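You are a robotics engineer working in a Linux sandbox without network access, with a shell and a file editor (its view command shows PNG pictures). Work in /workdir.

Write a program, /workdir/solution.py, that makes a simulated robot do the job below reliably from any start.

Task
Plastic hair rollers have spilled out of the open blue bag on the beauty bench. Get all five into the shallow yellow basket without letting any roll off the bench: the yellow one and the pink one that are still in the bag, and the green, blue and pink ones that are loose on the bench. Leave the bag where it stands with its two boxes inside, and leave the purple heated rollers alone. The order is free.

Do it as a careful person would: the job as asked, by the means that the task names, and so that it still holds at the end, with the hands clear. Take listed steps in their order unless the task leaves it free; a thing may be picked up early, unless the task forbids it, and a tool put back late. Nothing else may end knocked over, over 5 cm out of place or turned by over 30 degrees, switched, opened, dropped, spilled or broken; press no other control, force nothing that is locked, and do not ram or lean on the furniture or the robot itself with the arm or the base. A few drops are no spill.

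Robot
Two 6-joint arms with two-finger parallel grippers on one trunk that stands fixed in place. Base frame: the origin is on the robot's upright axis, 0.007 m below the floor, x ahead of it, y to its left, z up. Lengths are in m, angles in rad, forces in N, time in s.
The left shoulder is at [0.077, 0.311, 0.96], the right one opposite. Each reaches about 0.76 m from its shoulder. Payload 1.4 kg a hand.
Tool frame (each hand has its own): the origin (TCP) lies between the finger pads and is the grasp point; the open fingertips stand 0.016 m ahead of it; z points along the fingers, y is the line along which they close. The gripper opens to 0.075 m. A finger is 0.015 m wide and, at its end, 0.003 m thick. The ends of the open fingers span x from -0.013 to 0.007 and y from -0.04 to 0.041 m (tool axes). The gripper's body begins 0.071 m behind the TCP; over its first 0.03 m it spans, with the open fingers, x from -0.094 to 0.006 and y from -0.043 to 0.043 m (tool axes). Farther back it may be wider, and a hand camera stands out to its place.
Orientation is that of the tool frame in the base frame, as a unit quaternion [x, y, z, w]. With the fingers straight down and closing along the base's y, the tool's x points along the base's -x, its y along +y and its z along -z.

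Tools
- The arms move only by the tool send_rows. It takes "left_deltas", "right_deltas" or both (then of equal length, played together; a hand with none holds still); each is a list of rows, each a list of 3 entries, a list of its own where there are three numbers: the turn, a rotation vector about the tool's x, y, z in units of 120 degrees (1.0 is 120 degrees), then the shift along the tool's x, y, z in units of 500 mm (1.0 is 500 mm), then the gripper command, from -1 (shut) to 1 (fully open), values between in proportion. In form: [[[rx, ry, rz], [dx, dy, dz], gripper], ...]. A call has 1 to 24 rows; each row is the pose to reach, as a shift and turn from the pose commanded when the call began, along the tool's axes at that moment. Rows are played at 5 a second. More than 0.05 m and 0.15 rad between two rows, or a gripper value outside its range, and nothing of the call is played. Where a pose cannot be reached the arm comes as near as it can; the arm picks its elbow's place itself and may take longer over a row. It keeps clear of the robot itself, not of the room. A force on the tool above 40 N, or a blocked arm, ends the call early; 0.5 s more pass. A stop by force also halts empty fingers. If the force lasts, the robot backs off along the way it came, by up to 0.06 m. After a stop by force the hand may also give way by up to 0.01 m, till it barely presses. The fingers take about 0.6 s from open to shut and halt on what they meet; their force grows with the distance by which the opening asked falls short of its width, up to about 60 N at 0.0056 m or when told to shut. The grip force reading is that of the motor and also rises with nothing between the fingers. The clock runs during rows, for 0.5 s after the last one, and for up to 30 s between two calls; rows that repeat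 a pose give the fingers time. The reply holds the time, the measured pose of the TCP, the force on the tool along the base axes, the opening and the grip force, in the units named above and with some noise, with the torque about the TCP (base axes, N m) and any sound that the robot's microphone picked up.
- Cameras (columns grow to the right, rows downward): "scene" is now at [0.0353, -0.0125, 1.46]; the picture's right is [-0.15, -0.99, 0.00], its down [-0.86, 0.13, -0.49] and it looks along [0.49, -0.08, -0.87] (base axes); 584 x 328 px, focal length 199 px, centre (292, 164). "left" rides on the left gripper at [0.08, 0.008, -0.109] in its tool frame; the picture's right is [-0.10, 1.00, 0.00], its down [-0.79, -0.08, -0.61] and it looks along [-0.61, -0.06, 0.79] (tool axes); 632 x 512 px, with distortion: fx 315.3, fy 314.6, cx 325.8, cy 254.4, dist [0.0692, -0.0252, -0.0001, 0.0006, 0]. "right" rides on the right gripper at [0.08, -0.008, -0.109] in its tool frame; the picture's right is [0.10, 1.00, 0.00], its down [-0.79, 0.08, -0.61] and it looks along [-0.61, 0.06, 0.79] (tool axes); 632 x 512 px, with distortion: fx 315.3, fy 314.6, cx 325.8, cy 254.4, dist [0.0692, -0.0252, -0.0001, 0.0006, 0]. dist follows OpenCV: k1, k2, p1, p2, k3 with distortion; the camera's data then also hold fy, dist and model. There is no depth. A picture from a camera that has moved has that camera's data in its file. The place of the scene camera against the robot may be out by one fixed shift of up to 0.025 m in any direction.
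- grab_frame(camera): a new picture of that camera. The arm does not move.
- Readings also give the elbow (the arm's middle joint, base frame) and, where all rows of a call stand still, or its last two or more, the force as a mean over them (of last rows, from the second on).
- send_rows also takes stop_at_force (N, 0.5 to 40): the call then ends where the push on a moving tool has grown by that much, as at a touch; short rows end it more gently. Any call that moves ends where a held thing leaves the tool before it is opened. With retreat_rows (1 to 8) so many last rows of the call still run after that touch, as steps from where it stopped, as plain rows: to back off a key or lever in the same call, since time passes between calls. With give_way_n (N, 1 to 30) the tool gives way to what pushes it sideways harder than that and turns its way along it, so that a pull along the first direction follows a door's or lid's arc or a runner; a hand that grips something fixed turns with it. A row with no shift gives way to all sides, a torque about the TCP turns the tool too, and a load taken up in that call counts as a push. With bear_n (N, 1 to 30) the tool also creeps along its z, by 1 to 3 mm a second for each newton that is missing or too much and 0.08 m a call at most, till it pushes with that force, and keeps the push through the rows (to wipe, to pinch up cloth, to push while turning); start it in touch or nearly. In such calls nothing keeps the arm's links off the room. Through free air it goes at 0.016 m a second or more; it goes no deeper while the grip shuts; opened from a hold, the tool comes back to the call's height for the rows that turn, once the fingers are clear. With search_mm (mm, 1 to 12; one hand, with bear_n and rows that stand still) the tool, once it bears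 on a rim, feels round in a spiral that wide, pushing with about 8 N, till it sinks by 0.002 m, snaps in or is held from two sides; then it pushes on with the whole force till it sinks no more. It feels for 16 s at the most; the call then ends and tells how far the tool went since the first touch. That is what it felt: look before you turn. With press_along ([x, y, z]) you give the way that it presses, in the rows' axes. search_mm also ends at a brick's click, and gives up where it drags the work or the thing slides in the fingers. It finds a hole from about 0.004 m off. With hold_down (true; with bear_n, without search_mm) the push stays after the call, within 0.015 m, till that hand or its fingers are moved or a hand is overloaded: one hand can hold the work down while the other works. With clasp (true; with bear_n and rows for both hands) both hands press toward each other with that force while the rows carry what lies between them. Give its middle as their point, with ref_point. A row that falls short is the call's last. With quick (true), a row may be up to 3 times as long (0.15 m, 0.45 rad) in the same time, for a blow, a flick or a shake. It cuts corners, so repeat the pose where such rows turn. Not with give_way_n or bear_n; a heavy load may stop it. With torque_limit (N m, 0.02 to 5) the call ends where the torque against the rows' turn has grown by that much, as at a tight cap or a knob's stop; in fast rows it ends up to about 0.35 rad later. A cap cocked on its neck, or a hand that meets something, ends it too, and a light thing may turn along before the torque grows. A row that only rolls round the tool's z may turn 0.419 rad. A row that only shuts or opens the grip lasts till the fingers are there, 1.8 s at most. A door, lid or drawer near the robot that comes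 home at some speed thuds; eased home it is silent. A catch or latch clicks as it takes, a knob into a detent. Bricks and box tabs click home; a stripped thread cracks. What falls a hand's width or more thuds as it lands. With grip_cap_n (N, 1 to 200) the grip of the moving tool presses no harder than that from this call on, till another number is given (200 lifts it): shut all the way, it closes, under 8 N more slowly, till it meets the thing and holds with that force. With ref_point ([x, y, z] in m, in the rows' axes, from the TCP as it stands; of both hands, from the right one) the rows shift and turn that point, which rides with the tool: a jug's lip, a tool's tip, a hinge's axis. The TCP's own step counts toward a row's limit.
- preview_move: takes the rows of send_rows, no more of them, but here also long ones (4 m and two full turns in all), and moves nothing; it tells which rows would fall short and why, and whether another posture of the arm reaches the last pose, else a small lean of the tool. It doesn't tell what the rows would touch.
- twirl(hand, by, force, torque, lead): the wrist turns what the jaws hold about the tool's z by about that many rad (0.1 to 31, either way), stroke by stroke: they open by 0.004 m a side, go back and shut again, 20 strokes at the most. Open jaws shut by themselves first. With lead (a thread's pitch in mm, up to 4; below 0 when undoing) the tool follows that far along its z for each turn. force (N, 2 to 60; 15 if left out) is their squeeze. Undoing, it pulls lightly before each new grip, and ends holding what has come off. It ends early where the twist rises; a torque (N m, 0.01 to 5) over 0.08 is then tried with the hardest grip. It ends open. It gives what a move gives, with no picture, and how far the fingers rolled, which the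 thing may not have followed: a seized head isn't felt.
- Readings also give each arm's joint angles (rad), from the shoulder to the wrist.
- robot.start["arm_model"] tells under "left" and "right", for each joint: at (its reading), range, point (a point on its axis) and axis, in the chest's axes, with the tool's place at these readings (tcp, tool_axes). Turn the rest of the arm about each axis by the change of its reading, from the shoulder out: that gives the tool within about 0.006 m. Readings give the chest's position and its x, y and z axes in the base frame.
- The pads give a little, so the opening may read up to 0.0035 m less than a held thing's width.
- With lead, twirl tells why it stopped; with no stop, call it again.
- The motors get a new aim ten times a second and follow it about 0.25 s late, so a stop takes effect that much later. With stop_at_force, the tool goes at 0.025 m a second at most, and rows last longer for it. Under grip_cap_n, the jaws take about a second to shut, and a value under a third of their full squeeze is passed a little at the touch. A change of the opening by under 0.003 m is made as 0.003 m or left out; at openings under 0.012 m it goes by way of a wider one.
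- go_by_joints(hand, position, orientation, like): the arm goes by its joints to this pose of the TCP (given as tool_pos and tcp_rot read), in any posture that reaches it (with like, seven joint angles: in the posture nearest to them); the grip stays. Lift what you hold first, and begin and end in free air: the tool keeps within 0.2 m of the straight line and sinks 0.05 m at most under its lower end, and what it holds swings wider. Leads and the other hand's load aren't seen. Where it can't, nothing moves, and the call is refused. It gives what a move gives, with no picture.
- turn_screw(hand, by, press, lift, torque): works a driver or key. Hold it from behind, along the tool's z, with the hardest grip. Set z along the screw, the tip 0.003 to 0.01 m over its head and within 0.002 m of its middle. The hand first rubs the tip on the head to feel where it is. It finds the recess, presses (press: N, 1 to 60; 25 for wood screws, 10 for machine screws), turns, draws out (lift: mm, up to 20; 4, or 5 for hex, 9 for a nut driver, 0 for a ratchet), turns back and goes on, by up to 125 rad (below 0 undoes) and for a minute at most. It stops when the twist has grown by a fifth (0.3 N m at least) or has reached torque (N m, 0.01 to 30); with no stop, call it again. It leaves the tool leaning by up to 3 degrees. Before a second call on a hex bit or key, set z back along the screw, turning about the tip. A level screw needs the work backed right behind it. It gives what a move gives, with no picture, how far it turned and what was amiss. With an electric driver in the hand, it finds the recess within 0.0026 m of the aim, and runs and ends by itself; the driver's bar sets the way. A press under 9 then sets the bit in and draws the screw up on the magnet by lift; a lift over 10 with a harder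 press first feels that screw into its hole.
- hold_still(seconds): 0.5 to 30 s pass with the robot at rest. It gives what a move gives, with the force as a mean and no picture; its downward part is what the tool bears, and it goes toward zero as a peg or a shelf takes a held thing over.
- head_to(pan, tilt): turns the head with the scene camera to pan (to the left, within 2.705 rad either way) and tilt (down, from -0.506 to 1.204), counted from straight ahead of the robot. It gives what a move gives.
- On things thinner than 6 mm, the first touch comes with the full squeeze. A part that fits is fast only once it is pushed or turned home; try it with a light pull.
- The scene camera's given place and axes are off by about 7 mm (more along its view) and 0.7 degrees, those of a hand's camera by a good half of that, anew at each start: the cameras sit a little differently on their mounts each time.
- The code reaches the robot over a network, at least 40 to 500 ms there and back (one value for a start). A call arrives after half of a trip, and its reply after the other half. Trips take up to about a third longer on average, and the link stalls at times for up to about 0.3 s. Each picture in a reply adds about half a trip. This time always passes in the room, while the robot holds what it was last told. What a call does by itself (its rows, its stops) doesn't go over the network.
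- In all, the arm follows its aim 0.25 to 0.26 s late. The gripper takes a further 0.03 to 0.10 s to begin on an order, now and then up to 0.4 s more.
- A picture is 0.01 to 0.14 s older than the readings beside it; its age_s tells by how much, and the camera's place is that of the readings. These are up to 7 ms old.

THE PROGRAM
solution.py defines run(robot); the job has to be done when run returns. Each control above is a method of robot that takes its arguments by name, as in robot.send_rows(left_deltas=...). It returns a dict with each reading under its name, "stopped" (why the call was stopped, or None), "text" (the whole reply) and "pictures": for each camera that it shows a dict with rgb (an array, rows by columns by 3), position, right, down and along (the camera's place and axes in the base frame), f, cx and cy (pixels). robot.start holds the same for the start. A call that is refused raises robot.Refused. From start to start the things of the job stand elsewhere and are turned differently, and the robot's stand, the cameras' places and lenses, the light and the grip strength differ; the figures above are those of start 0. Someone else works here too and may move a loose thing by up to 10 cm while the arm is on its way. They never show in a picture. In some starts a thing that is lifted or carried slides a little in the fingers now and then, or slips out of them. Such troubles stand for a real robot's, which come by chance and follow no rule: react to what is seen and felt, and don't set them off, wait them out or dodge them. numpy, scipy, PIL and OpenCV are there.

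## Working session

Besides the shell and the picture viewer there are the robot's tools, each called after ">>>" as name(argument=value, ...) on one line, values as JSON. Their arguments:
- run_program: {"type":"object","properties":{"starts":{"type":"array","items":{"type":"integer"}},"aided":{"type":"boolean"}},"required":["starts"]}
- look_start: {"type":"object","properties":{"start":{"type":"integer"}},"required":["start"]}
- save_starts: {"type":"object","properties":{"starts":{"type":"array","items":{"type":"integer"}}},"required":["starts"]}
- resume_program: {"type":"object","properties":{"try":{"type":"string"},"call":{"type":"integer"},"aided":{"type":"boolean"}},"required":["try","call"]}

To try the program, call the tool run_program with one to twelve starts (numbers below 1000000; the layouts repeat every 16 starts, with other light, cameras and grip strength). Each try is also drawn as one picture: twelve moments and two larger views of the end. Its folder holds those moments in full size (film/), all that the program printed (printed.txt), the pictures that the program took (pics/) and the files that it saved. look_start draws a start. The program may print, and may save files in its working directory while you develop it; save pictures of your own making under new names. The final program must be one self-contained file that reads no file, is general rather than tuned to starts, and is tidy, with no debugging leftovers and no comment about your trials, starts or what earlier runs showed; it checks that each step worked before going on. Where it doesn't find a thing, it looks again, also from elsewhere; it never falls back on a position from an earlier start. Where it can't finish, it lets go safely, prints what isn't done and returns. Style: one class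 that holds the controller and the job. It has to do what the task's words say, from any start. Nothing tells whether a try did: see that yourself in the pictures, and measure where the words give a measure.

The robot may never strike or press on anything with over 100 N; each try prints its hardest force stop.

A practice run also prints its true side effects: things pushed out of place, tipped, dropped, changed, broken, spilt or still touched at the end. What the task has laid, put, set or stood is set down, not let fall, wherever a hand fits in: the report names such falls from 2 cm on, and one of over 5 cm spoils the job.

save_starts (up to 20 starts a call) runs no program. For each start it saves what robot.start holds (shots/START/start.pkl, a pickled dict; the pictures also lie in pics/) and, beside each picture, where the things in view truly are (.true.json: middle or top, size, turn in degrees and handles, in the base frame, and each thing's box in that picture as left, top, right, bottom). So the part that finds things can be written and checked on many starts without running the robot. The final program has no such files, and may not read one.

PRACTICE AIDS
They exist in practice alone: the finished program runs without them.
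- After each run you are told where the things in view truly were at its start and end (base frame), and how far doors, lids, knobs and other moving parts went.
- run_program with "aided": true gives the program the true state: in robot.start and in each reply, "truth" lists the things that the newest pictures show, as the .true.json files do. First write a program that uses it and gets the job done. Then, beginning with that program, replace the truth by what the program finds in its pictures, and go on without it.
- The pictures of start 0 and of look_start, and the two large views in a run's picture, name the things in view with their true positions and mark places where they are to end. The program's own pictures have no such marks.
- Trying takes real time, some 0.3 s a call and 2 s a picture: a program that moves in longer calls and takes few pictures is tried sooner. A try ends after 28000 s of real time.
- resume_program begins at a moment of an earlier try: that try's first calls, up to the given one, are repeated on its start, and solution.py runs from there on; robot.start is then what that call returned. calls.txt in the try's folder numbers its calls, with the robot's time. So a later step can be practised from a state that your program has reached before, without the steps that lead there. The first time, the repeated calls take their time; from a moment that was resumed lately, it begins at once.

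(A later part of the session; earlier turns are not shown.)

```bash
cd /workdir; ls; wc -l core.py solution.py; cat core.py
```

```text
core.py
core_v011.py
dev
pics
runs
shots
solution.py
start0
  1248 core.py
  1383 solution.py
  2631 total
"""Puts the five plastic hair rollers into the yellow basket.

The rollers, the basket and the bag are found by fitting their outlines to coloured areas of the
pictures. A Kalman filter joins these fits and so also learns the height of the bench and the errors
of the head camera and of both arms. Grasps, spots in the basket and the ways between them are chosen
by the clearance of a model of the hand. Places are in the base frame, with z counted from the bench top.
"""
from itertools import product
from types import SimpleNamespace as Record

import cv2
import numpy as np
from scipy.spatial import cKDTree
from scipy.spatial.transform import Rotation

UP = np.array([0.0, 0.0, 1.0])
DEG = np.pi / 180
JOINTS = [0, 1, 3, 4, 5, 6]
# How far friction makes each joint trail its command.
TRAIL = np.array([0.002, 0.011, 0.006, 0.005, 0.002, 0.002])
FULL_OPEN = 0.075
GRIP_N = 15
GRIP_HEIGHT = 0.014
RADIUS, HALF = 0.016, 0.03
BASKET_FLOOR = 0.004
STAND_OFF = 0.065
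HOVER = 0.075
BRUSH = 0.009
ATTEMPTS = 8
GOOD_MATCH = 0.72
CLOSE_BY = 0.4
SPOT_XS, SPOT_YS = np.linspace(-0.072, 0.072, 11), np.linspace(-0.037, 0.037, 7)
HEAD_POSES = [(0.0, 0.92), (0.25, 0.85), (-0.25, 1.0)]
# Half length, half width, corner radius and height of the rim.
BASKET = (0.1095, 0.0746, 0.02, 0.05)
BAG = (0.135, 0.075, 0.04, 0.0724)
# The boxes in the bag's frame: middle, turn, half length and width, height of the top.
BOXES = [((0.076, 0.01, 0), 0.0, (0.04, 0.025), 0.068), ((-0.048, 0.009, 0), -7 * DEG, (0.065, 0.03), 0.085)]
# Hue from, hue to, saturation from, saturation to; a second range is the colour in the basket's yellow glow.
COLOURS = {
    "pink": [(335, 370, 0.24, 0.62), (355, 376, 0.38, 0.68)],
    "green": [(75, 140, 0.28, 1.0)],
    "blue": [(185, 220, 0.22, 1.0)],
    "yellow": [(36, 56, 0.52, 0.775), (31, 36, 0.63, 0.76)],
    "basket": [(31, 50, 0.68, 1.0)],
    "bag": [(220, 245, 0.36, 1.0)],
    "boxes": [(100, 160, 0.3, 1.0)],
    "handle": [(215, 290, 0.08, 0.36)],
    "bench": [(24, 46, 0.15, 0.5)],
}
# Red, green and blue of the bench, the wall, the basket and the rollers, and of the robot's dark parts.
TINTS = np.array([[1.17, 1, 0.78], [1.25, 1, 0.6], [1.3, 1, 0.22],
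                  [1.64, 1, 1.06], [0.64, 1, 0.5], [0.66, 1, 1.33], [1.25, 1, 0.42]])
BODY_GREY = np.float32([0.215, 0.2, 0.189])
# Cross sections of a finger from its tip back: tool z, least tool x, thickness.
FINGER = np.array([[0.016, -0.008, 0.003], [-0.006, -0.027, 0.008], [-0.031, -0.050, 0.016],
                   [-0.048, -0.072, 0.023], [-0.060, -0.095, 0.027], [-0.085, -0.095, 0.027]])


def turn(vector):
    return Rotation.from_rotvec(vector).as_matrix()


def turn_of(matrix):
    return Rotation.from_matrix(matrix).as_rotvec()


def length(vectors):
    return np.sqrt(np.sum(np.square(vectors), axis=-1))


def unit(vectors):
    return vectors / (length(vectors)[..., None] + 1e-12)


def grid(*axes):
    return np.stack(np.meshgrid(*axes, indexing="ij"), -1).reshape(-1, len(axes))


def attitude(heading, tilt):
    """Tool axes with level jaws, the fingers tilted from straight down toward the heading."""
    angles = np.stack(np.broadcast_arrays(heading, np.pi - tilt), -1)
    return Rotation.from_euler("ZY", angles).as_matrix()


def ring(half_x, half_y, corner, z, count=32):
    a = (np.arange(count) + 0.5) * 2 * np.pi / count
    return np.c_[np.sign(np.cos(a)) * (half_x - corner) + corner * np.cos(a),
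                 np.sign(np.sin(a)) * (half_y - corner) + corner * np.sin(a), np.full(count, z)]


def rim(half_x, half_y, corner, z):
    """A rounded rectangle with points along its straight sides too."""
    along = np.linspace(-0.8, 0.8, 7)
    return np.r_[ring(half_x, half_y, corner, z, 24), grid(along * (half_x - corner), [-half_y, half_y], [z]),
                 grid([-half_x, half_x], along * (half_y - corner), [z])]


def corner_distance(a, b):
    """Signed distance to the region where both a and b are negative."""
    return np.hypot(np.maximum(a, 0), np.maximum(b, 0)) + np.minimum(np.maximum(a, b), 0)


def outside(vessel, points):
    """Level distance by which points lie outside the rim of the basket or bag."""
    half_x, half_y, corner, _ = vessel.size
    local = np.abs((points - vessel.centre) @ vessel.axes)
    return corner_distance(local[..., 0] - half_x + corner, local[..., 1] - half_y + corner) - corner


def wall_distance(vessel, points, thickness):
    beside = np.abs(outside(vessel, points) + thickness / 2) - thickness / 2
    return corner_distance(beside, points[..., 2] - vessel.size[3])


def project(view, points):
    x = (points - view.eye) @ view.axes.T
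    x = x[..., :2] / np.maximum(x[..., 2:], 0.01)
    r2 = np.minimum(np.sum(x * x, -1, keepdims=True), 2.5)
    return x * (1 + view.dist[0] * r2 + view.dist[1] * r2 * r2) * view.focal + view.middle


def in_front(view, points):
    return points[unit(points - view.eye) @ view.axes[2] > 0.25]


def sample(image, pixels, border=0):
    """Image values at an array of pixels, rows by columns by 2."""
    parts = np.array_split(pixels.astype(np.float32), 1 + len(pixels) // 30000)
    return np.concatenate([cv2.remap(image, p, None, cv2.INTER_LINEAR, borderValue=border) for p in parts])


def fill_hull(image, pixels):
    cv2.fillConvexPoly(image, cv2.convexHull(np.round(pixels).astype(np.int32)), 1)
    return image


def restore_highlights(rgb, clipped):
    """Fills in the overexposed channels of pixels from the tint that best suits their other channels."""
    rgb, clipped = rgb[:, None], clipped[:, None]
    weight = np.where(clipped, 0.02, 1)
    guesses = TINTS * np.sum(weight * TINTS * rgb, -1, keepdims=True) / np.sum(weight * TINTS ** 2, -1, keepdims=True)
    guesses *= np.max(clipped * rgb / guesses, -1, keepdims=True).clip(1)
    best = np.argmin(np.sum(weight * (guesses - rgb) ** 2, -1), 1)
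    return np.where(clipped, guesses, rgb)[np.arange(len(rgb)), best]


class RollerJob:
    def __init__(self, robot):
        self.robot = robot
        self.reading = robot.start
        self.state, self.cov = np.zeros(0), np.zeros((0, 0))
        self.bench = self.add_state([0.03])
        self.state[self.bench] = 0.78
        self.head = self.add_state([0.012] * 3 + [0.012] * 3)
        self.arms = [self.make_arm("left", 1), self.make_arm("right", -1)]
        self.basket = self.make_thing("basket", "basket", size=BASKET,
                                      shape=np.r_[rim(*BASKET), rim(0.1064, 0.071, 0.017, 0.001)])
        self.bag = self.make_thing("bag", "bag", size=BAG, shape=np.r_[rim(*BAG), rim(0.133, 0.073, 0.039, 0.003)])
        tube = np.vstack([ring(r, r, r, end * z) for r, z in ((0.0157, 0.0285), (0.0138, 0.0304)) for end in (-1, 1)])
        self.rollers = [
            self.make_thing(f"{colour} roller from the {origin}", colour, shape=tube, origin=origin,
                            fell=False, attempts=0, lookalikes=[], failed_axes=[])
            for colour, origin in (("pink", "bag"), ("yellow", "bag"),
                                   ("green", "bench"), ("blue", "bench"), ("pink", "bench"))]
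        t = np.linspace(0, np.pi, 60)
        tall = np.c_[0.034 * np.cos(t) + 0.055 * (1 - 2 * t / np.pi), np.full(60, -0.0295), 0.065 + 0.12 * np.sin(t)]
        short = np.c_[0.054 * np.cos(t), np.full(60, 0.05), 0.065 + 0.084 * np.sin(t)]
        self.handles = [(cKDTree(tall), 0.0145), (cKDTree(short), 0.012)]
        self.clutter = None
        self.gains = {}
        self.blocked_spots = []

    def add_state(self, sigmas):
        index = len(self.state) + np.arange(len(sigmas))
        self.state = np.r_[self.state, np.zeros(len(sigmas))]
        self.cov = np.pad(self.cov, (0, len(sigmas)))
        self.cov[index, index] = np.square(sigmas)
        return index

    def make_thing(self, name, colour, size=None, **more):
        return Record(name=name, colour=colour, size=size, centre=None, axes=None, last=None, seen=False, proven=False,
                      index=self.add_state([1.0] * 6), **more)

    def make_arm(self, name, sign):
        model = {key: np.array(value) for key, value in self.reading["arm_model"][name].items()}
        chest = np.array(self.reading["chest position"])
        arm = Record(name=name, sign=sign, at=model["at"][JOINTS], limits=model["range"][JOINTS],
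                     points=model["point"][JOINTS] + chest, hinges=unit(model["axis"][JOINTS]),
                     tcp=model["tcp"] + chest, tool=model["tool_axes"].T,
                     shift=self.add_state([0.006] * 3), play=self.add_state(np.array([1.5, 1.5, 1.5, 3, 2, 3]) * DEG),
                     lead=np.zeros(6), opening=FULL_OPEN, held=None, parked=False, surveyed=False, lens_error=None)
        tcp, _, joints, _ = self.forward(arm, [0, 0, 0, 0, np.pi / 2, 0])
        arm.base = np.r_[joints[0, :2], joints[1, 2]]
        arm.links = np.diff(joints[:5], axis=0)
        arm.hand = np.array([tcp[0] - joints[5, 0], 0, tcp[2] - joints[4, 2]])
        place, axes = self.read_pose(arm)
        picture = self.reading["pictures"][name]
        arm.lens = (picture["position"] - place) @ axes
        arm.lens_axes = np.array([picture["right"], picture["down"], picture["along"]]) @ axes
        return arm

    # Kinematics

    @staticmethod
    def forward(arm, angles):
        """Tool place and axes, and the joints' points and axes, at these joint angles."""
        axes, shift, points, hinges = np.eye(3), np.zeros(3), [], []
        for point, hinge, step in zip(arm.points, arm.hinges, turn(arm.hinges * (angles - arm.at)[:, None])):
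            points.append(axes @ point + shift)
            hinges.append(axes @ hinge)
            shift, axes = shift + axes @ (point - step @ point), axes @ step
        return axes @ arm.tcp + shift, axes @ arm.tool, np.array(points), np.array(hinges)

    def inverse(self, arm, places, axes):
        """Joint readings at which the tool truly has these poses, and the spare length of the arm."""
        wrist = places + self.state[self.bench] * UP - self.state[arm.shift] - axes @ arm.hand - arm.base
        swing = np.arctan2(wrist[:, 1], wrist[:, 0])
        local = turn(-swing[:, None] * UP) @ axes
        pitch = np.arctan2(local[:, 0, 2], local[:, 2, 2]) % (2 * np.pi)
        yaw, roll = -np.arcsin(local[:, 1, 2].clip(-1, 1)), np.arctan2(local[:, 1, 0], local[:, 1, 1])
        out = length(wrist[:, :2]) - arm.links[0, 0] - arm.links[3, 2] * np.sin(pitch)
        up = wrist[:, 2] - arm.links[3, 2] * np.cos(pitch)
        upper, fore = length(arm.links[1:3])
        bend = np.arccos(((out ** 2 + up ** 2 - upper ** 2 - fore ** 2) / (2 * upper * fore)).clip(-1, 1))
        shoulder = np.arctan2(out, up) - np.arctan2(fore * np.sin(bend), upper + fore * np.cos(bend))
        elbow = bend + np.arctan2(-arm.links[2, 0], arm.links[2, 2])
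        angles = np.c_[-arm.sign * swing, shoulder, elbow, pitch - shoulder - elbow,
                       np.pi / 2 - arm.sign * yaw, -arm.sign * roll]
        return angles - self.state[arm.play], upper + fore - np.hypot(out, up)

    def reaches(self, arm, places, axes, margin=1.0):
        angles, spare = self.inverse(arm, places, axes)
        slack = np.minimum(angles - arm.limits[:, 0], arm.limits[:, 1] - angles).min(1)
        return (slack > 0.06 * margin) & (spare > 0.012 * margin)

    def joint_angles(self, arm):
        return np.array(self.reading[arm.name + "_joint angles"])[JOINTS]

    def read_pose(self, arm):
        return (np.array(self.reading[arm.name + "_tool_pos"]),
                Rotation.from_quat(self.reading[arm.name + "_tcp_rot"]).as_matrix())

    def pose(self, arm, read=None):
        """Where the tool truly is, by the errors learnt so far."""
        place, axes = read or self.read_pose(arm)
        angles = self.joint_angles(arm)
        told, true = self.forward(arm, angles), self.forward(arm, angles + self.state[arm.play])
        return (place + true[0] - told[0] + self.state[arm.shift] - self.state[self.bench] * UP,
                turn(turn_of(true[1] @ told[1].T @ axes)))

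    def width(self, arm):
        return self.reading[arm.name + "_width"]

    # Pictures

    def take_view(self, arm=None):
        """A new picture of a hand's camera, or of the head's, with its colour masks."""
        camera = arm.name if arm else "scene"
        view = self.make_view(self.robot.grab_frame(camera=camera), camera, arm)
        if arm and arm.lens_error is None:
            self.find_fingertips(view)
        self.find_colours(view)
        view.covered = np.zeros(view.rgb.shape[:2], np.float32)
        if arm:
            for finger in self.finger_sections(self.width(arm), FINGER[:, 0], 2):
                for k in range(len(FINGER) - 1):
                    fill_hull(view.covered, project(view, finger[k:k + 2].reshape(-1, 3) @ view.tool.T + view.tcp))
            body = grid([-0.095, 0.006], [-0.05, 0.05], [-0.062, -0.14])
            fill_hull(view.covered, project(view, body @ view.tool.T + view.tcp))
            view.covered = cv2.dilate(view.covered, np.ones((7, 7)))
        return view

    def make_view(self, reply, camera, arm):
        """A camera's first picture gives its gain, by the robot's own hand or trunk at the lower edge."""
        picture = reply["pictures"][camera]
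        rgb = cv2.GaussianBlur(picture["rgb"].astype(np.float32) / 255, (0, 0), 0.9 if arm else 0.5)
        clipped = rgb > 0.96
        body = rgb[-rgb.shape[0] // 16:, rgb.shape[1] // 3:-rgb.shape[1] // 3]
        rgb *= self.gains.setdefault(camera, BODY_GREY / (body.mean((0, 1)) + 1e-3))
        bright = clipped.any(-1)
        rgb[bright] = restore_highlights(rgb[bright], clipped[bright])
        view = Record(arm=arm, rgb=rgb, glare=cv2.erode(np.float32(clipped.all(-1)), np.ones((3, 3))),
                      told_eye=np.array(picture["position"]),
                      told_axes=np.array([picture["right"], picture["down"], picture["along"]]),
                      focal=np.array([picture["f"], picture.get("fy", picture["f"])]),
                      middle=np.array([picture["cx"], picture["cy"]]), dist=picture.get("dist", (0, 0)))
        self.place_view(view)
        return view

    def place_view(self, view):
        """Gives the view the camera's true place and axes, by the errors learnt so far."""
        arm = view.arm
        if arm:
            axes = view.told_axes.T @ arm.lens_axes
            view.tcp, view.tool = self.pose(arm, (view.told_eye - axes @ arm.lens, axes))
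            view.eye = view.tcp + view.tool @ (arm.lens + (0 if arm.lens_error is None else arm.lens_error))
            view.axes = arm.lens_axes @ view.tool.T
        else:
            view.eye = view.told_eye + self.state[self.head[:3]] - self.state[self.bench] * UP
            view.axes = view.told_axes @ turn(self.state[self.head[3:]]).T

    def find_fingertips(self, view):
< truncated lines 316-952 >
...for spin, shift in rows]
        try:
            self.reading = self.robot.send_rows(**{arm.name + "_deltas": rows}, grip_cap_n=GRIP_N)
        except self.robot.Refused:
            return False
        stopped = self.reading["stopped"]
        if stopped and arm.held:
            self.reading = self.robot.hold_still(seconds=1.0)  # emptied jaws need a moment to shut
        return not stopped

    def follow(self, arm, poses, step=0.025):
        """Moves the tool through these poses, leading each joint by what it trails; False where it was stopped."""
        start = self.pose(arm)
        places, axes = self.interpolate([start] + poses, step)
        angles = self.inverse(arm, np.r_[[start[0]], places], np.r_[[start[1]], axes])[0]
        aims = []
        for row, change in zip(angles, np.diff(angles, axis=0, prepend=angles[:1])):
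            arm.lead = np.clip(arm.lead + 4 * change, -TRAIL, TRAIL)
            aims.append(self.forward(arm, row + arm.lead)[:2])
        arm.parked = False
        self.cov[arm.shift, arm.shift] += 0.0005 ** 2 + (0.012 * length(places[-1] - start[0])) ** 2
        self.cov[arm.play, arm.play] += 0.001 ** 2 + (0.008 * (angles[-1] - angles[0])) ** 2
        for first in range(0, len(aims) - 1, 23):
            origin, frame = aims[first]
            rows = [(turn_of(frame.T @ a), (p - origin) @ frame) for p, a in aims[first + 1:first + 24]]
            if not self.send(arm, rows + rows[-1:]):
                return False
        return True

    def travel(self, arm, place, axes):
        way = self.plan_way(arm, (place, axes))
        return way is not None and self.follow(arm, way) and length(self.pose(arm)[0] - place) < 0.035

    def ease_to(self, arm, place, axes, tolerance=0.002):
        """Moves slowly and straight to a pose and makes up for what the soft joints leave over.

        Where something holds the hand up, it takes the pressure off again and gives up.
        """
        start, strain = self.pose(arm)[0], np.zeros(3)
        legs = np.linspace(start, place, 2 + int(length(place - start) / 0.045))[1:]
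        for goal in [*legs, place, place]:
            if length(self.pose(arm)[0] - goal) > tolerance:
                if not self.follow(arm, [(goal, axes)], 0.012):
                    return False
                strain += self.pose(arm)[0] - goal
                if strain[2] > 0.014 or length(strain) > 0.022:
                    self.follow(arm, [(self.pose(arm)[0] + strain, axes)], 0.012)
                    return False
        return length(self.pose(arm)[0] - place) < 0.008

    def set_jaws(self, arm, opening):
        arm.opening = min(opening, FULL_OPEN)
        self.send(arm, [(np.zeros(3), np.zeros(3))] * 2)

    def park(self, arm):
        """Takes the arm to its side of the trunk, out of the head's view and the other arm's way."""
        if arm.parked:
            return
        height = 1.03 - self.state[self.bench][0]
        rest = np.array([0.17, 0.52 * arm.sign, height]), attitude(55 * DEG * arm.sign, 20 * DEG)
        if self.clutter is None or not self.travel(arm, *rest):
            place, axes = self.pose(arm)
            way = [] if self.clutter is None else [(place + self.stand_off(axes), axes)]
            if place[2] < height - 0.05:
                way.append((np.array([min(place[0], 0.22), place[1], height]),
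                            attitude(self.bearing(arm, place), 20 * DEG)))
            self.follow(arm, way + [rest])
        arm.parked = True

    def make_room_for(self, arm):
        for other in self.arms:
            if other is not arm:
                self.park(other)

    # The job

    def in_basket(self, roller):
        return roller.centre is not None and outside(self.basket, roller.centre) < -0.008

    def waiting(self):
        """The rollers still to be fetched whose places are known: fallen ones, those in the bag, then near to far."""
        rollers = [r for r in self.known(self.rollers) if not self.in_basket(r) and r.attempts < ATTEMPTS]
        return sorted(rollers, key=lambda r: (r.attempts // 3, not r.fell, r.origin != "bag", r.colour == "yellow",
                                              min(length(r.centre - arm.base) for arm in self.arms)))

    def holds(self, arm):
        return arm.held is not None and self.width(arm) > RADIUS

    def inspect(self, arm, target, spot, swivel, tilt):
        """Looks for the target at a spot of the bench from well above it."""
        self.make_room_for(arm)
        heading = self.bearing(arm, spot) + swivel
        tilts = tilt + np.arange(0, 44, 4) * DEG
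        axes, rays = attitude(heading, tilts), attitude(heading, tilts + 13 * DEG)[:, :, 2]
        places = spot * [1, 1, 0] + 0.33 * rays / rays[:, 2:] - axes @ arm.lens
        able = self.reaches(arm, places, axes) & (self.clearance(arm, places, axes, FULL_OPEN, held=arm.held) > 0.02)
        if not (able.any() and self.travel(arm, places[able][0], axes[able][0])):
            return False
        self.look(arm, target, spot)
        return target.seen

    def survey(self, arm):
        """Learns the arm's errors and the basket's place from a look at the basket and its surroundings."""
        spot = self.basket.centre + [0, 0.06 * arm.sign, 0]
        found = any(self.inspect(arm, self.basket, spot, swivel, tilt * DEG)
                    for swivel, tilt in ((0, 26), (0.25, 16), (-0.25, 30)))
        arm.surveyed |= found
        return found

    def look_round(self, arm, roller, spot):
        return any(self.inspect(arm, roller, spot, swivel, tilt * DEG)
                   for swivel, tilt in ((0, 6), (0.5, 24), (-0.5, 24)))

    def search(self, roller):
        """Looks for a roller with the hands' cameras: at its last place, in the basket and the bag, and beside them."""
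        last = roller.last if roller.centre is None else roller.centre
        spots = [last, self.basket.centre, self.bag.centre,
                 self.basket.centre + [0, 0.27, 0], self.bag.centre - [0, 0.25, 0]]
        for spot in [spot for spot in spots if spot is not None]:
            for arm in sorted(self.arms, key=lambda a: length(a.base - spot)):
                if arm.sign * spot[1] > -0.15 and (arm.surveyed or self.survey(arm)):
                    if self.look_round(arm, roller, spot):
                        return True
        roller.proven = False
        return False

    def pick(self, grasp):
        """Takes the roller; False where it has moved meanwhile or isn't in the hand afterwards."""
        arm, roller, axes = grasp.arm, grasp.roller, grasp.axes
        planned, axis = roller.centre, roller.axes[:, 2]
        above = planned + grasp.offset + self.stand_off(axes)

        def unmoved():
            return length(roller.centre - planned) < 0.012 and abs(axis @ roller.axes[:, 2]) > np.cos(12 * DEG)

        arm.opening = grasp.opening
        if not self.travel(arm, above, axes):
            roller.seen = False
            roller.failed_axes.append(axes)
            return False
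        view = self.look(arm, roller)
        if not (roller.seen or roller.proven and self.coloured_share(view, roller) > 0.6):
            if not roller.proven:
                roller.lookalikes.append(roller.centre)
            self.forget(roller)
            return False
        if not unmoved():
            return False
        if self.ease_to(arm, roller.centre + grasp.offset, axes, 0.005):
            self.look(arm, roller)
            if unmoved() and self.ease_to(arm, roller.centre + grasp.offset, axes):
                if self.grip(arm, roller, grasp.span):
                    return True
                self.set_jaws(arm, grasp.opening)
        self.follow(arm, [(above, axes)], 0.015)
        roller.seen = False
        roller.failed_axes.append(axes)
        return False

    def grip(self, arm, roller, span):
        """Shuts the jaws on the roller, which squares it to them; False where they don't halt at its width."""
        self.set_jaws(arm, 0)
        if abs(self.width(arm) - span) > 0.008:
            return False
        place, axes = self.pose(arm)
        lowest = np.min(roller.shape @ roller.axes[2])
        along = roller.axes[:, 2] @ axes
        squared = turn(np.cross(along, unit(along * ([1, 0, 1] if span == 2 * RADIUS else [0, 1, 0]))))
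        arm.held = Record(roller=roller, centre=(roller.centre - place) @ axes * [1, 0, 1], span=span,
                          axes=squared @ axes.T @ roller.axes, taken_from=(roller.centre + lowest * UP, axes))
        self.forget(roller)
        return True

    def deliver(self, arm):
        """Carries the held roller to a free spot in the basket and sets it down there."""
        surveyed = False
        for _ in range(5):
            spot = self.choose_spot(arm) if self.holds(arm) else None
            if spot is None:
                return False
            held, axis = arm.held, arm.held.axes[:, 2]
            planned = self.resting_place(held, self.basket.centre + self.basket.axes @ spot.local, spot.axes)
            if not (self.travel(arm, planned + HOVER * UP, spot.axes) and self.holds(arm)):
                continue
            view = self.look(arm, self.basket)
            if not (self.basket.seen or surveyed and self.coloured_share(view, self.basket) > 0.4):
                surveyed = self.survey(arm)
                continue
            foot = self.basket.centre + self.basket.axes @ spot.local
            place = self.resting_place(held, foot, spot.axes)
            room = self.room_to_set_down(arm, held, place[None], spot.axes[None])[0]
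            as_planned = length(place - planned) < 0.015 and abs(axis @ held.axes[:, 2]) > np.cos(10 * DEG)
            if as_planned and room > min(spot.room - 0.003, 0.006):
                if self.set_down(arm, foot, spot.axes):
                    return True
                if self.holds(arm):
                    self.blocked_spots.append(spot.local)
                    surveyed = self.survey(arm)
        return False

    def set_down(self, arm, foot, axes):
        """Lowers the held roller onto a point, lets go only if it got there, and lifts the hand clear."""
        held = arm.held
        place = self.resting_place(held, foot, axes)
        for roller in filter(self.in_basket, self.rollers):
            roller.seen = False
        down = (self.ease_to(arm, place + 0.008 * UP, axes, 0.004) and self.follow(arm, [(place, axes)], 0.004)
                and self.ease_to(arm, place, axes, 0.004))
        if not self.holds(arm):
            return False
        if down:
            place, now = self.pose(arm)
            roomy = self.clearance(arm, place[None], now[None], held.span + 0.028)[0] > 0.008
            self.set_jaws(arm, held.span + (0.028 if roomy else 0.016))
            arm.held = None
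            self.assume(held.roller, place + now @ held.centre, now @ held.axes, [0.004, 0.004, 0.003, 0.1, 0.1, 0.2])
        self.follow(arm, [(place + HOVER * UP, axes)], 0.015)
        return down

    def put_back(self, arm):
        """Sets the held roller down where it was taken from."""
        foot, axes = arm.held.taken_from
        above = self.resting_place(arm.held, foot, axes) + self.stand_off(axes)
        return self.travel(arm, above, axes) and self.holds(arm) and self.set_down(arm, foot, axes)

    def let_go(self, arm):
        """Lowers the held roller straight down as far as there is room, and opens the hand there."""
        place, axes = self.pose(arm)
        lowest = self.resting_place(arm.held, BASKET_FLOOR * UP, axes)[2]
        places = place - np.outer(np.linspace(0, max(place[2] - lowest, 0), 60), UP)
        room = self.room_to_set_down(arm, arm.held, places, np.tile(axes, (60, 1, 1)))
        self.follow(arm, [(places[np.cumprod(room[1:] > 0).sum()], axes)], 0.012)
        self.set_jaws(arm, arm.held.span + 0.016)
        self.follow(arm, [(place + 0.02 * UP, axes)], 0.015)

    def look_after_fall(self, arm):
        """Looks for the roller that has left this hand on the way."""
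        roller, arm.held = arm.held.roller, None
        roller.last, roller.fell = self.pose(arm)[0], True
        arm.opening = FULL_OPEN
        self.look_round(arm, roller, roller.last)

    def fetch(self, roller, grasp):
        """One attempt at bringing a roller into the basket."""
        if not grasp.arm.surveyed:
            roller.attempts += not self.survey(grasp.arm)
            return
        arm = grasp.arm
        roller.attempts += 1
        self.blocked_spots.clear()
        self.make_room_for(arm)
        if not self.pick(grasp):
            return
        place, axes = self.pose(arm)
        self.follow(arm, [(place + grasp.lift, axes)], 0.012)
        for _ in range(3):
            if self.deliver(arm) or self.holds(arm) and self.put_back(arm):
                self.look(arm, roller)
                return
        if self.holds(arm):
            self.let_go(arm)
        self.look_after_fall(arm)

    def fetch_all(self):
        """Fetches the waiting rollers in turn, cramped ones last, till one of them has to be looked for."""
        while True:
            best = None
            for grasp in filter(None, map(self.choose_grasp, self.waiting())):
                if best is None or grasp.room > best.room:
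                    best = grasp
                if best.room > 0.008:
                    break
            if best is None:
                return
            self.fetch(best.roller, best)
            if best.roller.centre is None or not best.roller.seen:
                return

    def work(self):
        """Looks and fetches in rounds, from another pose of the head after each round that brought nothing."""
        for arm in self.arms:
            self.find_fingertips(self.make_view(self.reading, arm.name, arm))
        idle = 0
        while idle < len(HEAD_POSES):
            attempts = sum(roller.attempts for roller in self.rollers)
            if self.look_over_bench(*HEAD_POSES[idle], anywhere=idle > 0):
                for roller in self.rollers:
                    if roller.centre is None or not roller.seen or idle and not self.in_basket(roller):
                        self.search(roller)
                if all(roller.seen and self.in_basket(roller) for roller in self.rollers):
                    return
                self.fetch_all()
            idle += attempts == sum(roller.attempts for roller in self.rollers)

    def run(self):
        try:
            self.work()
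        except (self.robot.Refused, np.linalg.LinAlgError) as trouble:
            print("Can't go on:", trouble)
        for arm in self.arms:
            if self.holds(arm):
                self.let_go(arm)
            self.park(arm)
        missing = [roller.name for roller in self.rollers if not (roller.seen and self.in_basket(roller))]
        print("Not seen in the basket: " + ", ".join(missing) if missing else "All five rollers are in the basket.")


def run(robot):
    RollerJob(robot).run()
```

```bash
cd /workdir; sed -n 316,640p core.py
```

```text
        slope = np.stack([(project(view, tips - 1e-4 * axis) - expected).ravel() / 1e-4 for axis in view.tool.T], 1)
        miss = (found - expected).ravel()
        error = np.linalg.lstsq(slope, miss, rcond=None)[0]
        if length(slope @ error - miss) < 4 and length(error) < 0.014:
            view.arm.lens_error = error
            self.place_view(view)

    @staticmethod
    def find_colours(view):
        """Balances the picture on the beige bench top and makes a mask for each colour."""
        top = grid(np.arange(0.4, 0.8, 0.01), np.arange(-0.7, 0.7, 0.01), [0.0])
        pixels = sample(view.rgb, project(view, top[None]))[0] + 1e-3
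        ratio = pixels / pixels[:, 1:2]
        beige = (np.abs(ratio - [1.2, 1, 0.8]) < [0.22, 1, 0.2]).all(1) & (pixels[:, 1] > 0.3)
        if beige.sum() > 30:
            gain = [1.17, 1, 0.78] / np.median(ratio[beige], 0) * 0.5 / np.median(pixels[beige, 1])
            view.rgb = view.rgb * np.float32(gain)
        hue, saturation, value = cv2.split(cv2.cvtColor(view.rgb, cv2.COLOR_RGB2HSV))
        view.masks = {}
        for name, ranges in COLOURS.items():
            within = np.any([((hue - low) % 360 < high - low) & (saturation > pale) & (saturation <= deep)
                             for low, high, pale, deep in ranges], 0)
            view.masks[name] = np.float32(within & (value > (0.26 if name == "bench" else 0.08)))

    def hidden(self, view, points, but=None):
        """Which points (rows by columns by 3) are out of view, in glare, or behind the hand, a wall or a handle."""
        hidden = sample(view.covered + view.glare, project(view, points), 1) > 0.5
        rays = view.eye - points
        for vessel in self.known([self.basket, self.bag], but):
            share = ((vessel.size[3] - points[..., 2:]) / np.maximum(rays[..., 2:], 1e-6)).clip(0, 1)
            inside = np.array([outside(vessel, points + part * share * rays) < 0 for part in (0, 0.5, 1)])
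            hidden |= inside.any(0) & ~inside.all(0)
        for bag, (arch, thickness) in product(self.known([self.bag], but), self.handles):
            local, toward_eye = (points - bag.centre) @ bag.axes, rays @ bag.axes
            share = (arch.data[0, 1] - local[..., 1:2]) / (toward_eye[..., 1:2] + 1e-9)
            crossing = local + share.clip(0, 1) * toward_eye
            hidden |= arch.query(crossing, distance_upper_bound=thickness)[0] < thickness
        return hidden

    def behind_rollers(self, view, points, but):
        toward_eye, behind = unit(view.eye - points), np.zeros(len(points), bool)
        for roller in self.known(self.rollers, but):
            balls = (roller.centre + np.outer([-0.018, 0, 0.018], roller.axes[:, 2]))[:, None] - points
            behind |= np.any((np.sum(balls * toward_eye, -1) > 0) & (length(np.cross(balls, toward_eye)) < 0.018), 0)
        return behind

    def coloured_share(self, view, thing):
        """How much of the place where the thing is believed to be shows its colour."""
        if self.share_in_view(view, thing) == 0:
            return 0.0
        points = in_front(view, thing.shape @ thing.axes.T + thing.centre)
        area = fill_hull(np.zeros_like(view.covered), project(view, points))
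        area *= (1 - view.covered) * (1 - view.glare)
        return np.vdot(area, view.masks[thing.colour]) / max(area.sum(), 1)

    # Fitting outlines

    @staticmethod
    def outline(view, points, count=120):
        """Evenly spaced points on the outline of a convex body, and its outward normals in the picture."""
        pixels = project(view, points)
        hull = cv2.convexHull(pixels.astype(np.float32), returnPoints=False)[:, 0]
        hull = np.r_[hull, hull[0]]
        inside = pixels[hull].clip(-view.middle, 3 * view.middle)
        run = np.r_[0, np.cumsum(length(np.diff(inside, axis=0)) + 1e-9)]
        here, ahead = (np.stack([np.interp((np.arange(count) + lead) / count * run[-1], run, points[hull, k])
                                 for k in range(3)], -1) for lead in (0.5, 0.6))
        along = unit(project(view, ahead) - project(view, here))
        return here, np.c_[along[:, 1], -along[:, 0]]

    @staticmethod
    def edges(view, pixels, normals, colour, reach):
        """How far along each normal the colour ends, and whether it clearly does."""
        steps = np.arange(-reach - 4, reach + 4.1, 0.5)
        lines = pixels[:, None] + normals[:, None] * steps[:, None]
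        drop = cv2.filter2D(sample(view.masks[colour], lines), -1, np.r_[np.ones(6), 0, -np.ones(6)][None] / 6)
        rows = np.arange(len(pixels))
        best = np.argmax((drop - 0.3 * np.abs(steps) / reach)[:, 8:-8], 1) + 8
        around = lines[rows[:, None], best[:, None] + np.arange(-6, 7)]
        rgb = sample(view.rgb, around)
        own, change = unit(rgb[:, 0]), rgb[:, -1] - rgb[:, 0]
        change -= 0.92 * own * np.sum(change * own, 1, keepdims=True)  # mere shading is no edge
        weight = np.sum(np.diff(rgb, axis=1) * change[:, None], -1).clip(1e-9) ** 2
        offsets = steps[best] + weight @ (np.arange(12) / 2 - 2.75) / weight.sum(1)
        return offsets, (drop[rows, best] > 0.55) & (sample(view.covered, around, 1).max(1) < 0.5)

    def fit(self, view, thing, centre, axes, spread):
        """Moves a thing's outline, from a guess with this covariance, onto the edges of its colour."""
        prior, change = np.linalg.inv(spread), np.zeros(6)
        blur = np.sqrt(np.trace(spread[:3, :3])) * view.focal[0] / length(centre - view.eye)
        widest = np.clip(blur, 4, 30 if view.arm else 6)
        for reach in np.round(np.geomspace(widest, 3 if view.arm else 2, 7)):
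            middle = centre + change[:3]
            body = in_front(view, thing.shape @ (turn(change[3:]) @ axes).T + middle)
            if len(body) < 8:
                return Record(seen=0.0, quality=0.0)
            points, normals = self.outline(view, body)
            pixels = project(view, points)
            offsets, clear = self.edges(view, pixels, normals, thing.colour, reach)
            seen = sample(view.covered, (pixels + 3 * normals)[None], 1)[0] < 0.5
            seen &= ~(self.behind_rollers(view, points, thing) | self.hidden(view, points[None], thing)[0])
            moves = list(np.eye(3)) + [np.cross(axis, points - middle) for axis in np.eye(3)]
            shifts = [project(view, points + 1e-5 * move) - pixels for move in moves]
            slope = np.sum(np.multiply(shifts, normals), -1).T / 1e-5
            step, scale = np.zeros(6), max(reach / 3, 0.8)
            for _ in range(4):
                weight = (clear & seen) / (1 + ((offsets - slope @ step) / scale) ** 2) ** 2 / min(2 * scale, 4) ** 2
                information = slope.T @ (slope * weight[:, None])
                step = np.linalg.solve(information + prior, slope.T @ (weight * offsets) - prior @ change)
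            change += step
        agree = clear & seen & (np.abs(offsets - slope @ step) < (1.6 if view.arm else 1.0))
        return Record(centre=centre + change[:3], axes=turn(change[3:]) @ axes, information=information,
                      seen=seen.mean(), quality=agree.mean() / max(seen.mean(), 0.12 if thing.size else 0.3))

    # The filter

    def sensitivity(self, view, thing):
        """How the pose in which the view shows the thing depends on the state."""
        matrix = np.zeros((6, len(self.state)))
        matrix[:, thing.index] = np.eye(6)
        matrix[2, self.bench] = 1
        if view.arm:
            _, _, pivots, hinges = self.forward(view.arm, self.joint_angles(view.arm) + self.state[view.arm.play])
            pivots, shift, turns = pivots - self.state[self.bench] * UP, view.arm.shift, view.arm.play
        else:
            pivots, hinges, shift, turns = view.eye, np.eye(3), self.head[:3], self.head[3:]
        matrix[:3, shift] = -np.eye(3)
        matrix[:, turns] = -np.c_[np.cross(hinges, thing.centre - pivots), hinges].T
        return matrix

    def absorb(self, view, thing, fit):
        """Takes a fit into the filter; False where it doesn't agree with what is known.

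        A good fit from close by proves that the thing is no lookalike.
        """
        matrix = self.sensitivity(view, thing)
        miss = np.r_[fit.centre - thing.centre, turn_of(fit.axes @ thing.axes.T)]
        ray = np.r_[fit.centre - view.eye, 0, 0, 0]
        size_error = 0.5 * length(ray) / view.focal[0] / np.ptp(thing.shape[:, 1])
        noise = (3 * np.linalg.inv(fit.information + np.eye(6)) + np.outer(ray, ray) * size_error ** 2
                 + np.diag([0.0005] * 3 + [0.004 + size_error] * 3) ** 2) / fit.seen
        trust = np.linalg.inv(matrix @ self.cov @ matrix.T + noise)
        if miss @ trust @ miss > 30:
            return False
        gain = self.cov @ matrix.T @ trust
        change = gain @ miss
        self.state += change
        self.cov -= gain @ matrix @ self.cov
        self.cov = (self.cov + self.cov.T) / 2
        for other in self.known(self.rollers + [self.basket, self.bag]):
            other.centre = other.centre + change[other.index[:3]]
            other.axes = turn(change[other.index[3:]]) @ other.axes
        self.place_view(view)
        thing.seen = True
        thing.proven |= length(ray) < CLOSE_BY and fit.quality > 0.8 and fit.seen > 0.5
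        return True

    def assume(self, thing, centre, axes, sigmas):
        """Forgets where the thing was and gives it this pose."""
        thing.centre, thing.axes, thing.proven = centre, axes, False
        self.cov[thing.index] = 0
        self.cov[:, thing.index] = 0
        self.cov[thing.index, thing.index] = np.square(sigmas)

    @staticmethod
    def forget(thing):
        if thing.centre is not None:
            thing.last, thing.centre, thing.proven = thing.centre, None, False

    @staticmethod
    def known(things, but=None):
        return [thing for thing in things if thing.centre is not None and thing is not but]

    # Finding things

    def confirm(self, view, thing, strict=False):
        """Whether the view shows the thing where it is believed to be; if so, learns from it."""
        if thing.centre is None or self.share_in_view(view, thing) < 0.1:
            return False
        matrix = self.sensitivity(view, thing)
        spread = 4 * matrix @ self.cov @ matrix.T + np.diag([0.003] * 3 + [0.02] * 3) ** 2
        fit = self.fit(view, thing, thing.centre, thing.axes, spread)
        return fit.quality > (GOOD_MATCH if strict else 0.55) and self.absorb(view, thing, fit)

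    @staticmethod
    def share_in_view(view, thing):
        points = in_front(view, thing.shape @ thing.axes.T + thing.centre)
        if len(points) == 0:
            return 0.0
        return np.sum(1 - sample(view.covered, project(view, points[None]), 1)) / len(thing.shape)

    def seek_vessel(self, view, vessel, quality):
        """Looks for the basket or the bag near its last place or, without one, round its largest patch of colour."""
        mask = view.masks[vessel.colour]
        around = vessel.centre
        if around is None:
            cells = grid(np.arange(0.25, 0.85, 0.01), np.arange(-0.7, 0.7, 0.01), [0.04]).reshape(60, 140, 3)
            amount = cv2.GaussianBlur(sample(mask, project(view, cells)), (0, 0), 7, borderType=cv2.BORDER_CONSTANT)
            around = cells.reshape(-1, 3)[amount.argmax()]
        neutral = view.covered + sum(view.masks[name] for name in ("pink", "green", "blue", "boxes", "handle"))
        worth = cv2.resize(np.where(mask > 0, 1, np.minimum(neutral, 1) - 1), None, fx=0.25, fy=0.25,
                           interpolation=cv2.INTER_AREA)
        steps = np.arange(-0.12, 0.121, 0.02)
        centres = around * [1, 1, 0] + grid(steps, steps, [0.0])
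        guesses = []
        for axes in turn(np.arange(0, 180, 15)[:, None] * DEG * UP):
            corners = (project(view, centres[:, None] + vessel.shape[::2] @ axes.T) - 1.5) / 4
            scores = [np.vdot(worth, fill_hull(np.zeros_like(worth), c)) for c in corners]
            guesses.append((max(scores), centres[np.argmax(scores)], axes))
        lean = 0.05 if view.arm else 0.015
        spread = np.diag([0.03, 0.03, 0.03, lean, lean, 0.2]) ** 2
        fit = max((self.fit(view, vessel, centre, axes, spread)
                   for _, centre, axes in sorted(guesses, key=lambda guess: -guess[0])[:3]),
                  key=lambda f: f.quality * f.seen)
        if fit.quality < quality or fit.seen < 0.6:
            return False
        yaw = np.arctan2(fit.axes[1, 0], fit.axes[0, 0])
        if vessel is self.bag:
            tall = self.handles[0][0].data
            shown = [sample(view.masks["handle"], project(view, (tall * flip @ fit.axes.T + fit.centre)[None])).mean()
                     for flip in ([1, 1, 1], [-1, -1, 1])]
            reverse = shown[1] > shown[0]
        else:
            reverse = vessel.centre is not None and fit.axes[:, 0] @ vessel.axes[:, 0] < 0
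        if reverse:
            yaw, fit.axes = yaw + np.pi, fit.axes * [-1, -1, 1]
        contents = [(roller, (roller.centre - vessel.centre) @ vessel.axes, vessel.axes.T @ roller.axes)
                    for roller in self.known(self.rollers) if outside(vessel, roller.centre) < 0]
        self.assume(vessel, fit.centre * [1, 1, 0], turn(yaw * UP), [0.1, 0.1, 0.0005, 0.002, 0.002, 0.3])
        found = self.absorb(view, vessel, fit)
        for roller, centre, axes in contents:
            if not self.confirm(view, roller, strict=True):
                self.assume(roller, vessel.centre + vessel.axes @ centre, vessel.axes @ axes, [0.008] * 3 + [0.05] * 3)
        return found

    def roller_scores(self, view, colour, centres, along):
        """For each guess of a roller: the share of its inside that has the colour, less that of its surround."""
        ray = unit(centres - view.eye)
        across = unit(np.cross(along, ray))
        depth, foreshortening = np.cross(ray, across), np.abs(np.sum(along * ray, 1, keepdims=True))
        a = (np.arange(8) + 0.5) * np.pi / 4
        sideways, endways = np.r_[np.cos(a), 1, 1, 1, -1, -1, -1], np.r_[np.sin(a), np.zeros(6)]
        spine = centres[:, None] + along[:, None] * HALF * np.r_[np.sign(np.sin(a)), [-0.6, 0, 0.6] * 2][:, None]
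        core, skin, surround = (spine + across[:, None] * ((RADIUS + grow) * sideways)[:, None]
                                + depth[:, None] * ((RADIUS * foreshortening + grow) * endways)[..., None]
                                for grow in (-0.012, -0.005, 0.007))
        inside = np.concatenate([core, skin], 1)
        shown = ~self.hidden(view, inside)
        mask = view.masks[colour]
        return (np.sum(sample(mask, project(view, inside)) * shown, 1) / np.maximum(shown.sum(1), 14)
                - sample(mask, project(view, surround)).mean(1))

    def unclaimed(self, view, roller, centres):
        """Which places are in line neither with the other roller of this colour nor with a known lookalike."""
        twins = [other.centre for other in self.known(self.rollers, but=roller) if other.colour == roller.colour]
        return np.all([length(np.cross(unit(centres - view.eye), place - view.eye)) > 0.018
                       for place in twins + roller.lookalikes], 0)

    def roller_guesses(self, view, roller, cells):
        """The best few resting poses of a roller over these cells of the bench: score, centre, axis."""
        in_bag, in_basket = outside(self.bag, cells), outside(self.basket, cells)
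        feet = [cells[(in_bag > 0.008) & (in_basket > 0.008)], cells[in_basket < -0.012] + BASKET_FLOOR * UP]
        told_from_boxes = roller.colour != "green"
        feet += [cells[(in_bag < -0.004) & told_from_boxes] + height * UP for height in (0.076, 0.01)]
        habit = 0.05 if view.arm or roller.fell else 0.3  # the head's picture is too coarse to tell poses well apart
        bonus = np.repeat([0, 0, 0, -habit], [len(f) for f in feet])
        feet, guesses = np.vstack(feet), []
        nearby = cv2.dilate(view.masks[roller.colour], np.ones((5, 5)))
        for axis in [UP] + [np.array([np.cos(a), np.sin(a), 0]) for a in np.arange(0, 180, 20) * DEG]:
            centres = feet + UP * (HALF if axis[2] else RADIUS)
            likely = sample(nearby, project(view, (centres + (0.022 if axis[2] else 0.008) * UP)[:, None]))[:, 0] > 0.5
            likely &= self.unclaimed(view, roller, centres)
            if likely.any():
                centres = centres[likely]
                scores = self.roller_scores(view, roller.colour, centres, np.tile(axis, (len(centres), 1)))
                scores = np.where(scores > 0.42, scores + bonus[likely] + habit * axis[2], -1)
                for _ in range(2):
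                    best = centres[scores.argmax()]
                    guesses.append((scores.max(), best, axis))
                    scores[length(centres - best) < 0.03] = -1
        return sorted((guess for guess in guesses if guess[0] > 0), key=lambda guess: -guess[0])[:5]

    def seek_roller(self, view, roller, around=None, radius=0.14, evidence=0.3):
        """Looks for a roller, standing or lying, round a place or wherever the arms reach."""
        cells = grid(np.arange(0.24, 0.88, 0.004), np.arange(-0.8, 0.8, 0.004), [0.0])
        cells = cells[np.any([length(cells[:, :2] - arm.base[:2]) < 0.79 for arm in self.arms], 0)]
        if around is not None:
            cells = cells[length((cells - around)[:, :2]) < radius]
        finds = []
        for score, centre, axis in self.roller_guesses(view, roller, cells):
            axes = turn(np.cross(UP, axis) * np.pi / 2)
            lean = 0.15 if view.arm else 0.03
            spread = np.diag([0.008, 0.008, 0.015 if view.arm else 0.003, lean, lean, 0.25]) ** 2
            fit = self.fit(view, roller, centre, axes, spread)
            good = fit.quality > (GOOD_MATCH if view.arm else 0.6) and fit.quality * fit.seen > evidence
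            if good and self.unclaimed(view, roller, fit.centre):
                finds.append((score + fit.quality, centre[2], fit))
        for _, height, fit in sorted(finds, key=lambda find: -find[0])[:1]:
            axis = fit.axes[:, 2]
            resting = UP if axis[2] > 0.7 else unit(axis * [1, 1, 0])
            propped = resting @ axis < np.cos(12 * DEG)
            unsure = propped or outside(self.bag, fit.centre) < 0 or abs(fit.centre[2] - height) > 0.01
            lean = 0.3 if propped else 0.015
            self.assume(roller, np.r_[fit.centre[:2], height], turn(np.cross(axis, resting)) @ fit.axes,
                        [0.05, 0.05, 0.015 if unsure else 0.001, lean, lean, 0.3])
            self.absorb(view, roller, fit)
        return bool(finds)

    def map_clutter(self, view):
        """Notes whatever else stands on the bench, as columns up to where the bench shows behind them."""
        other = 1 - view.masks["bench"]
        for thing in self.known(self.rollers + [self.basket, self.bag]):
            outline = fill_hull(np.zeros_like(other), project(view, thing.shape @ thing.axes.T + thing.centre))
            other *= 1 - cv2.dilate(outline, np.ones((5, 5)))
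        other *= 1 - cv2.dilate(view.masks["handle"], np.ones((5, 5)))
        heights = np.arange(0.004, 0.13, 0.008)
        columns = grid(np.arange(0.25, 0.95, 0.006), np.arange(-0.7, 0.7, 0.006), heights).reshape(-1, len(heights), 3)
        filled = np.cumprod(sample(other, project(view, columns)) > 0.5, axis=1) > 0
        self.clutter = cKDTree(columns[filled])

    def look_over_bench(self, pan, tilt, anywhere):
        """Finds the things with the head's camera, both arms out of its way; lost rollers near by or anywhere."""
        for arm in reversed(self.arms):
            self.park(arm)
        turned = length(np.subtract(self.reading["head pan, tilt"], (pan, tilt)))
```

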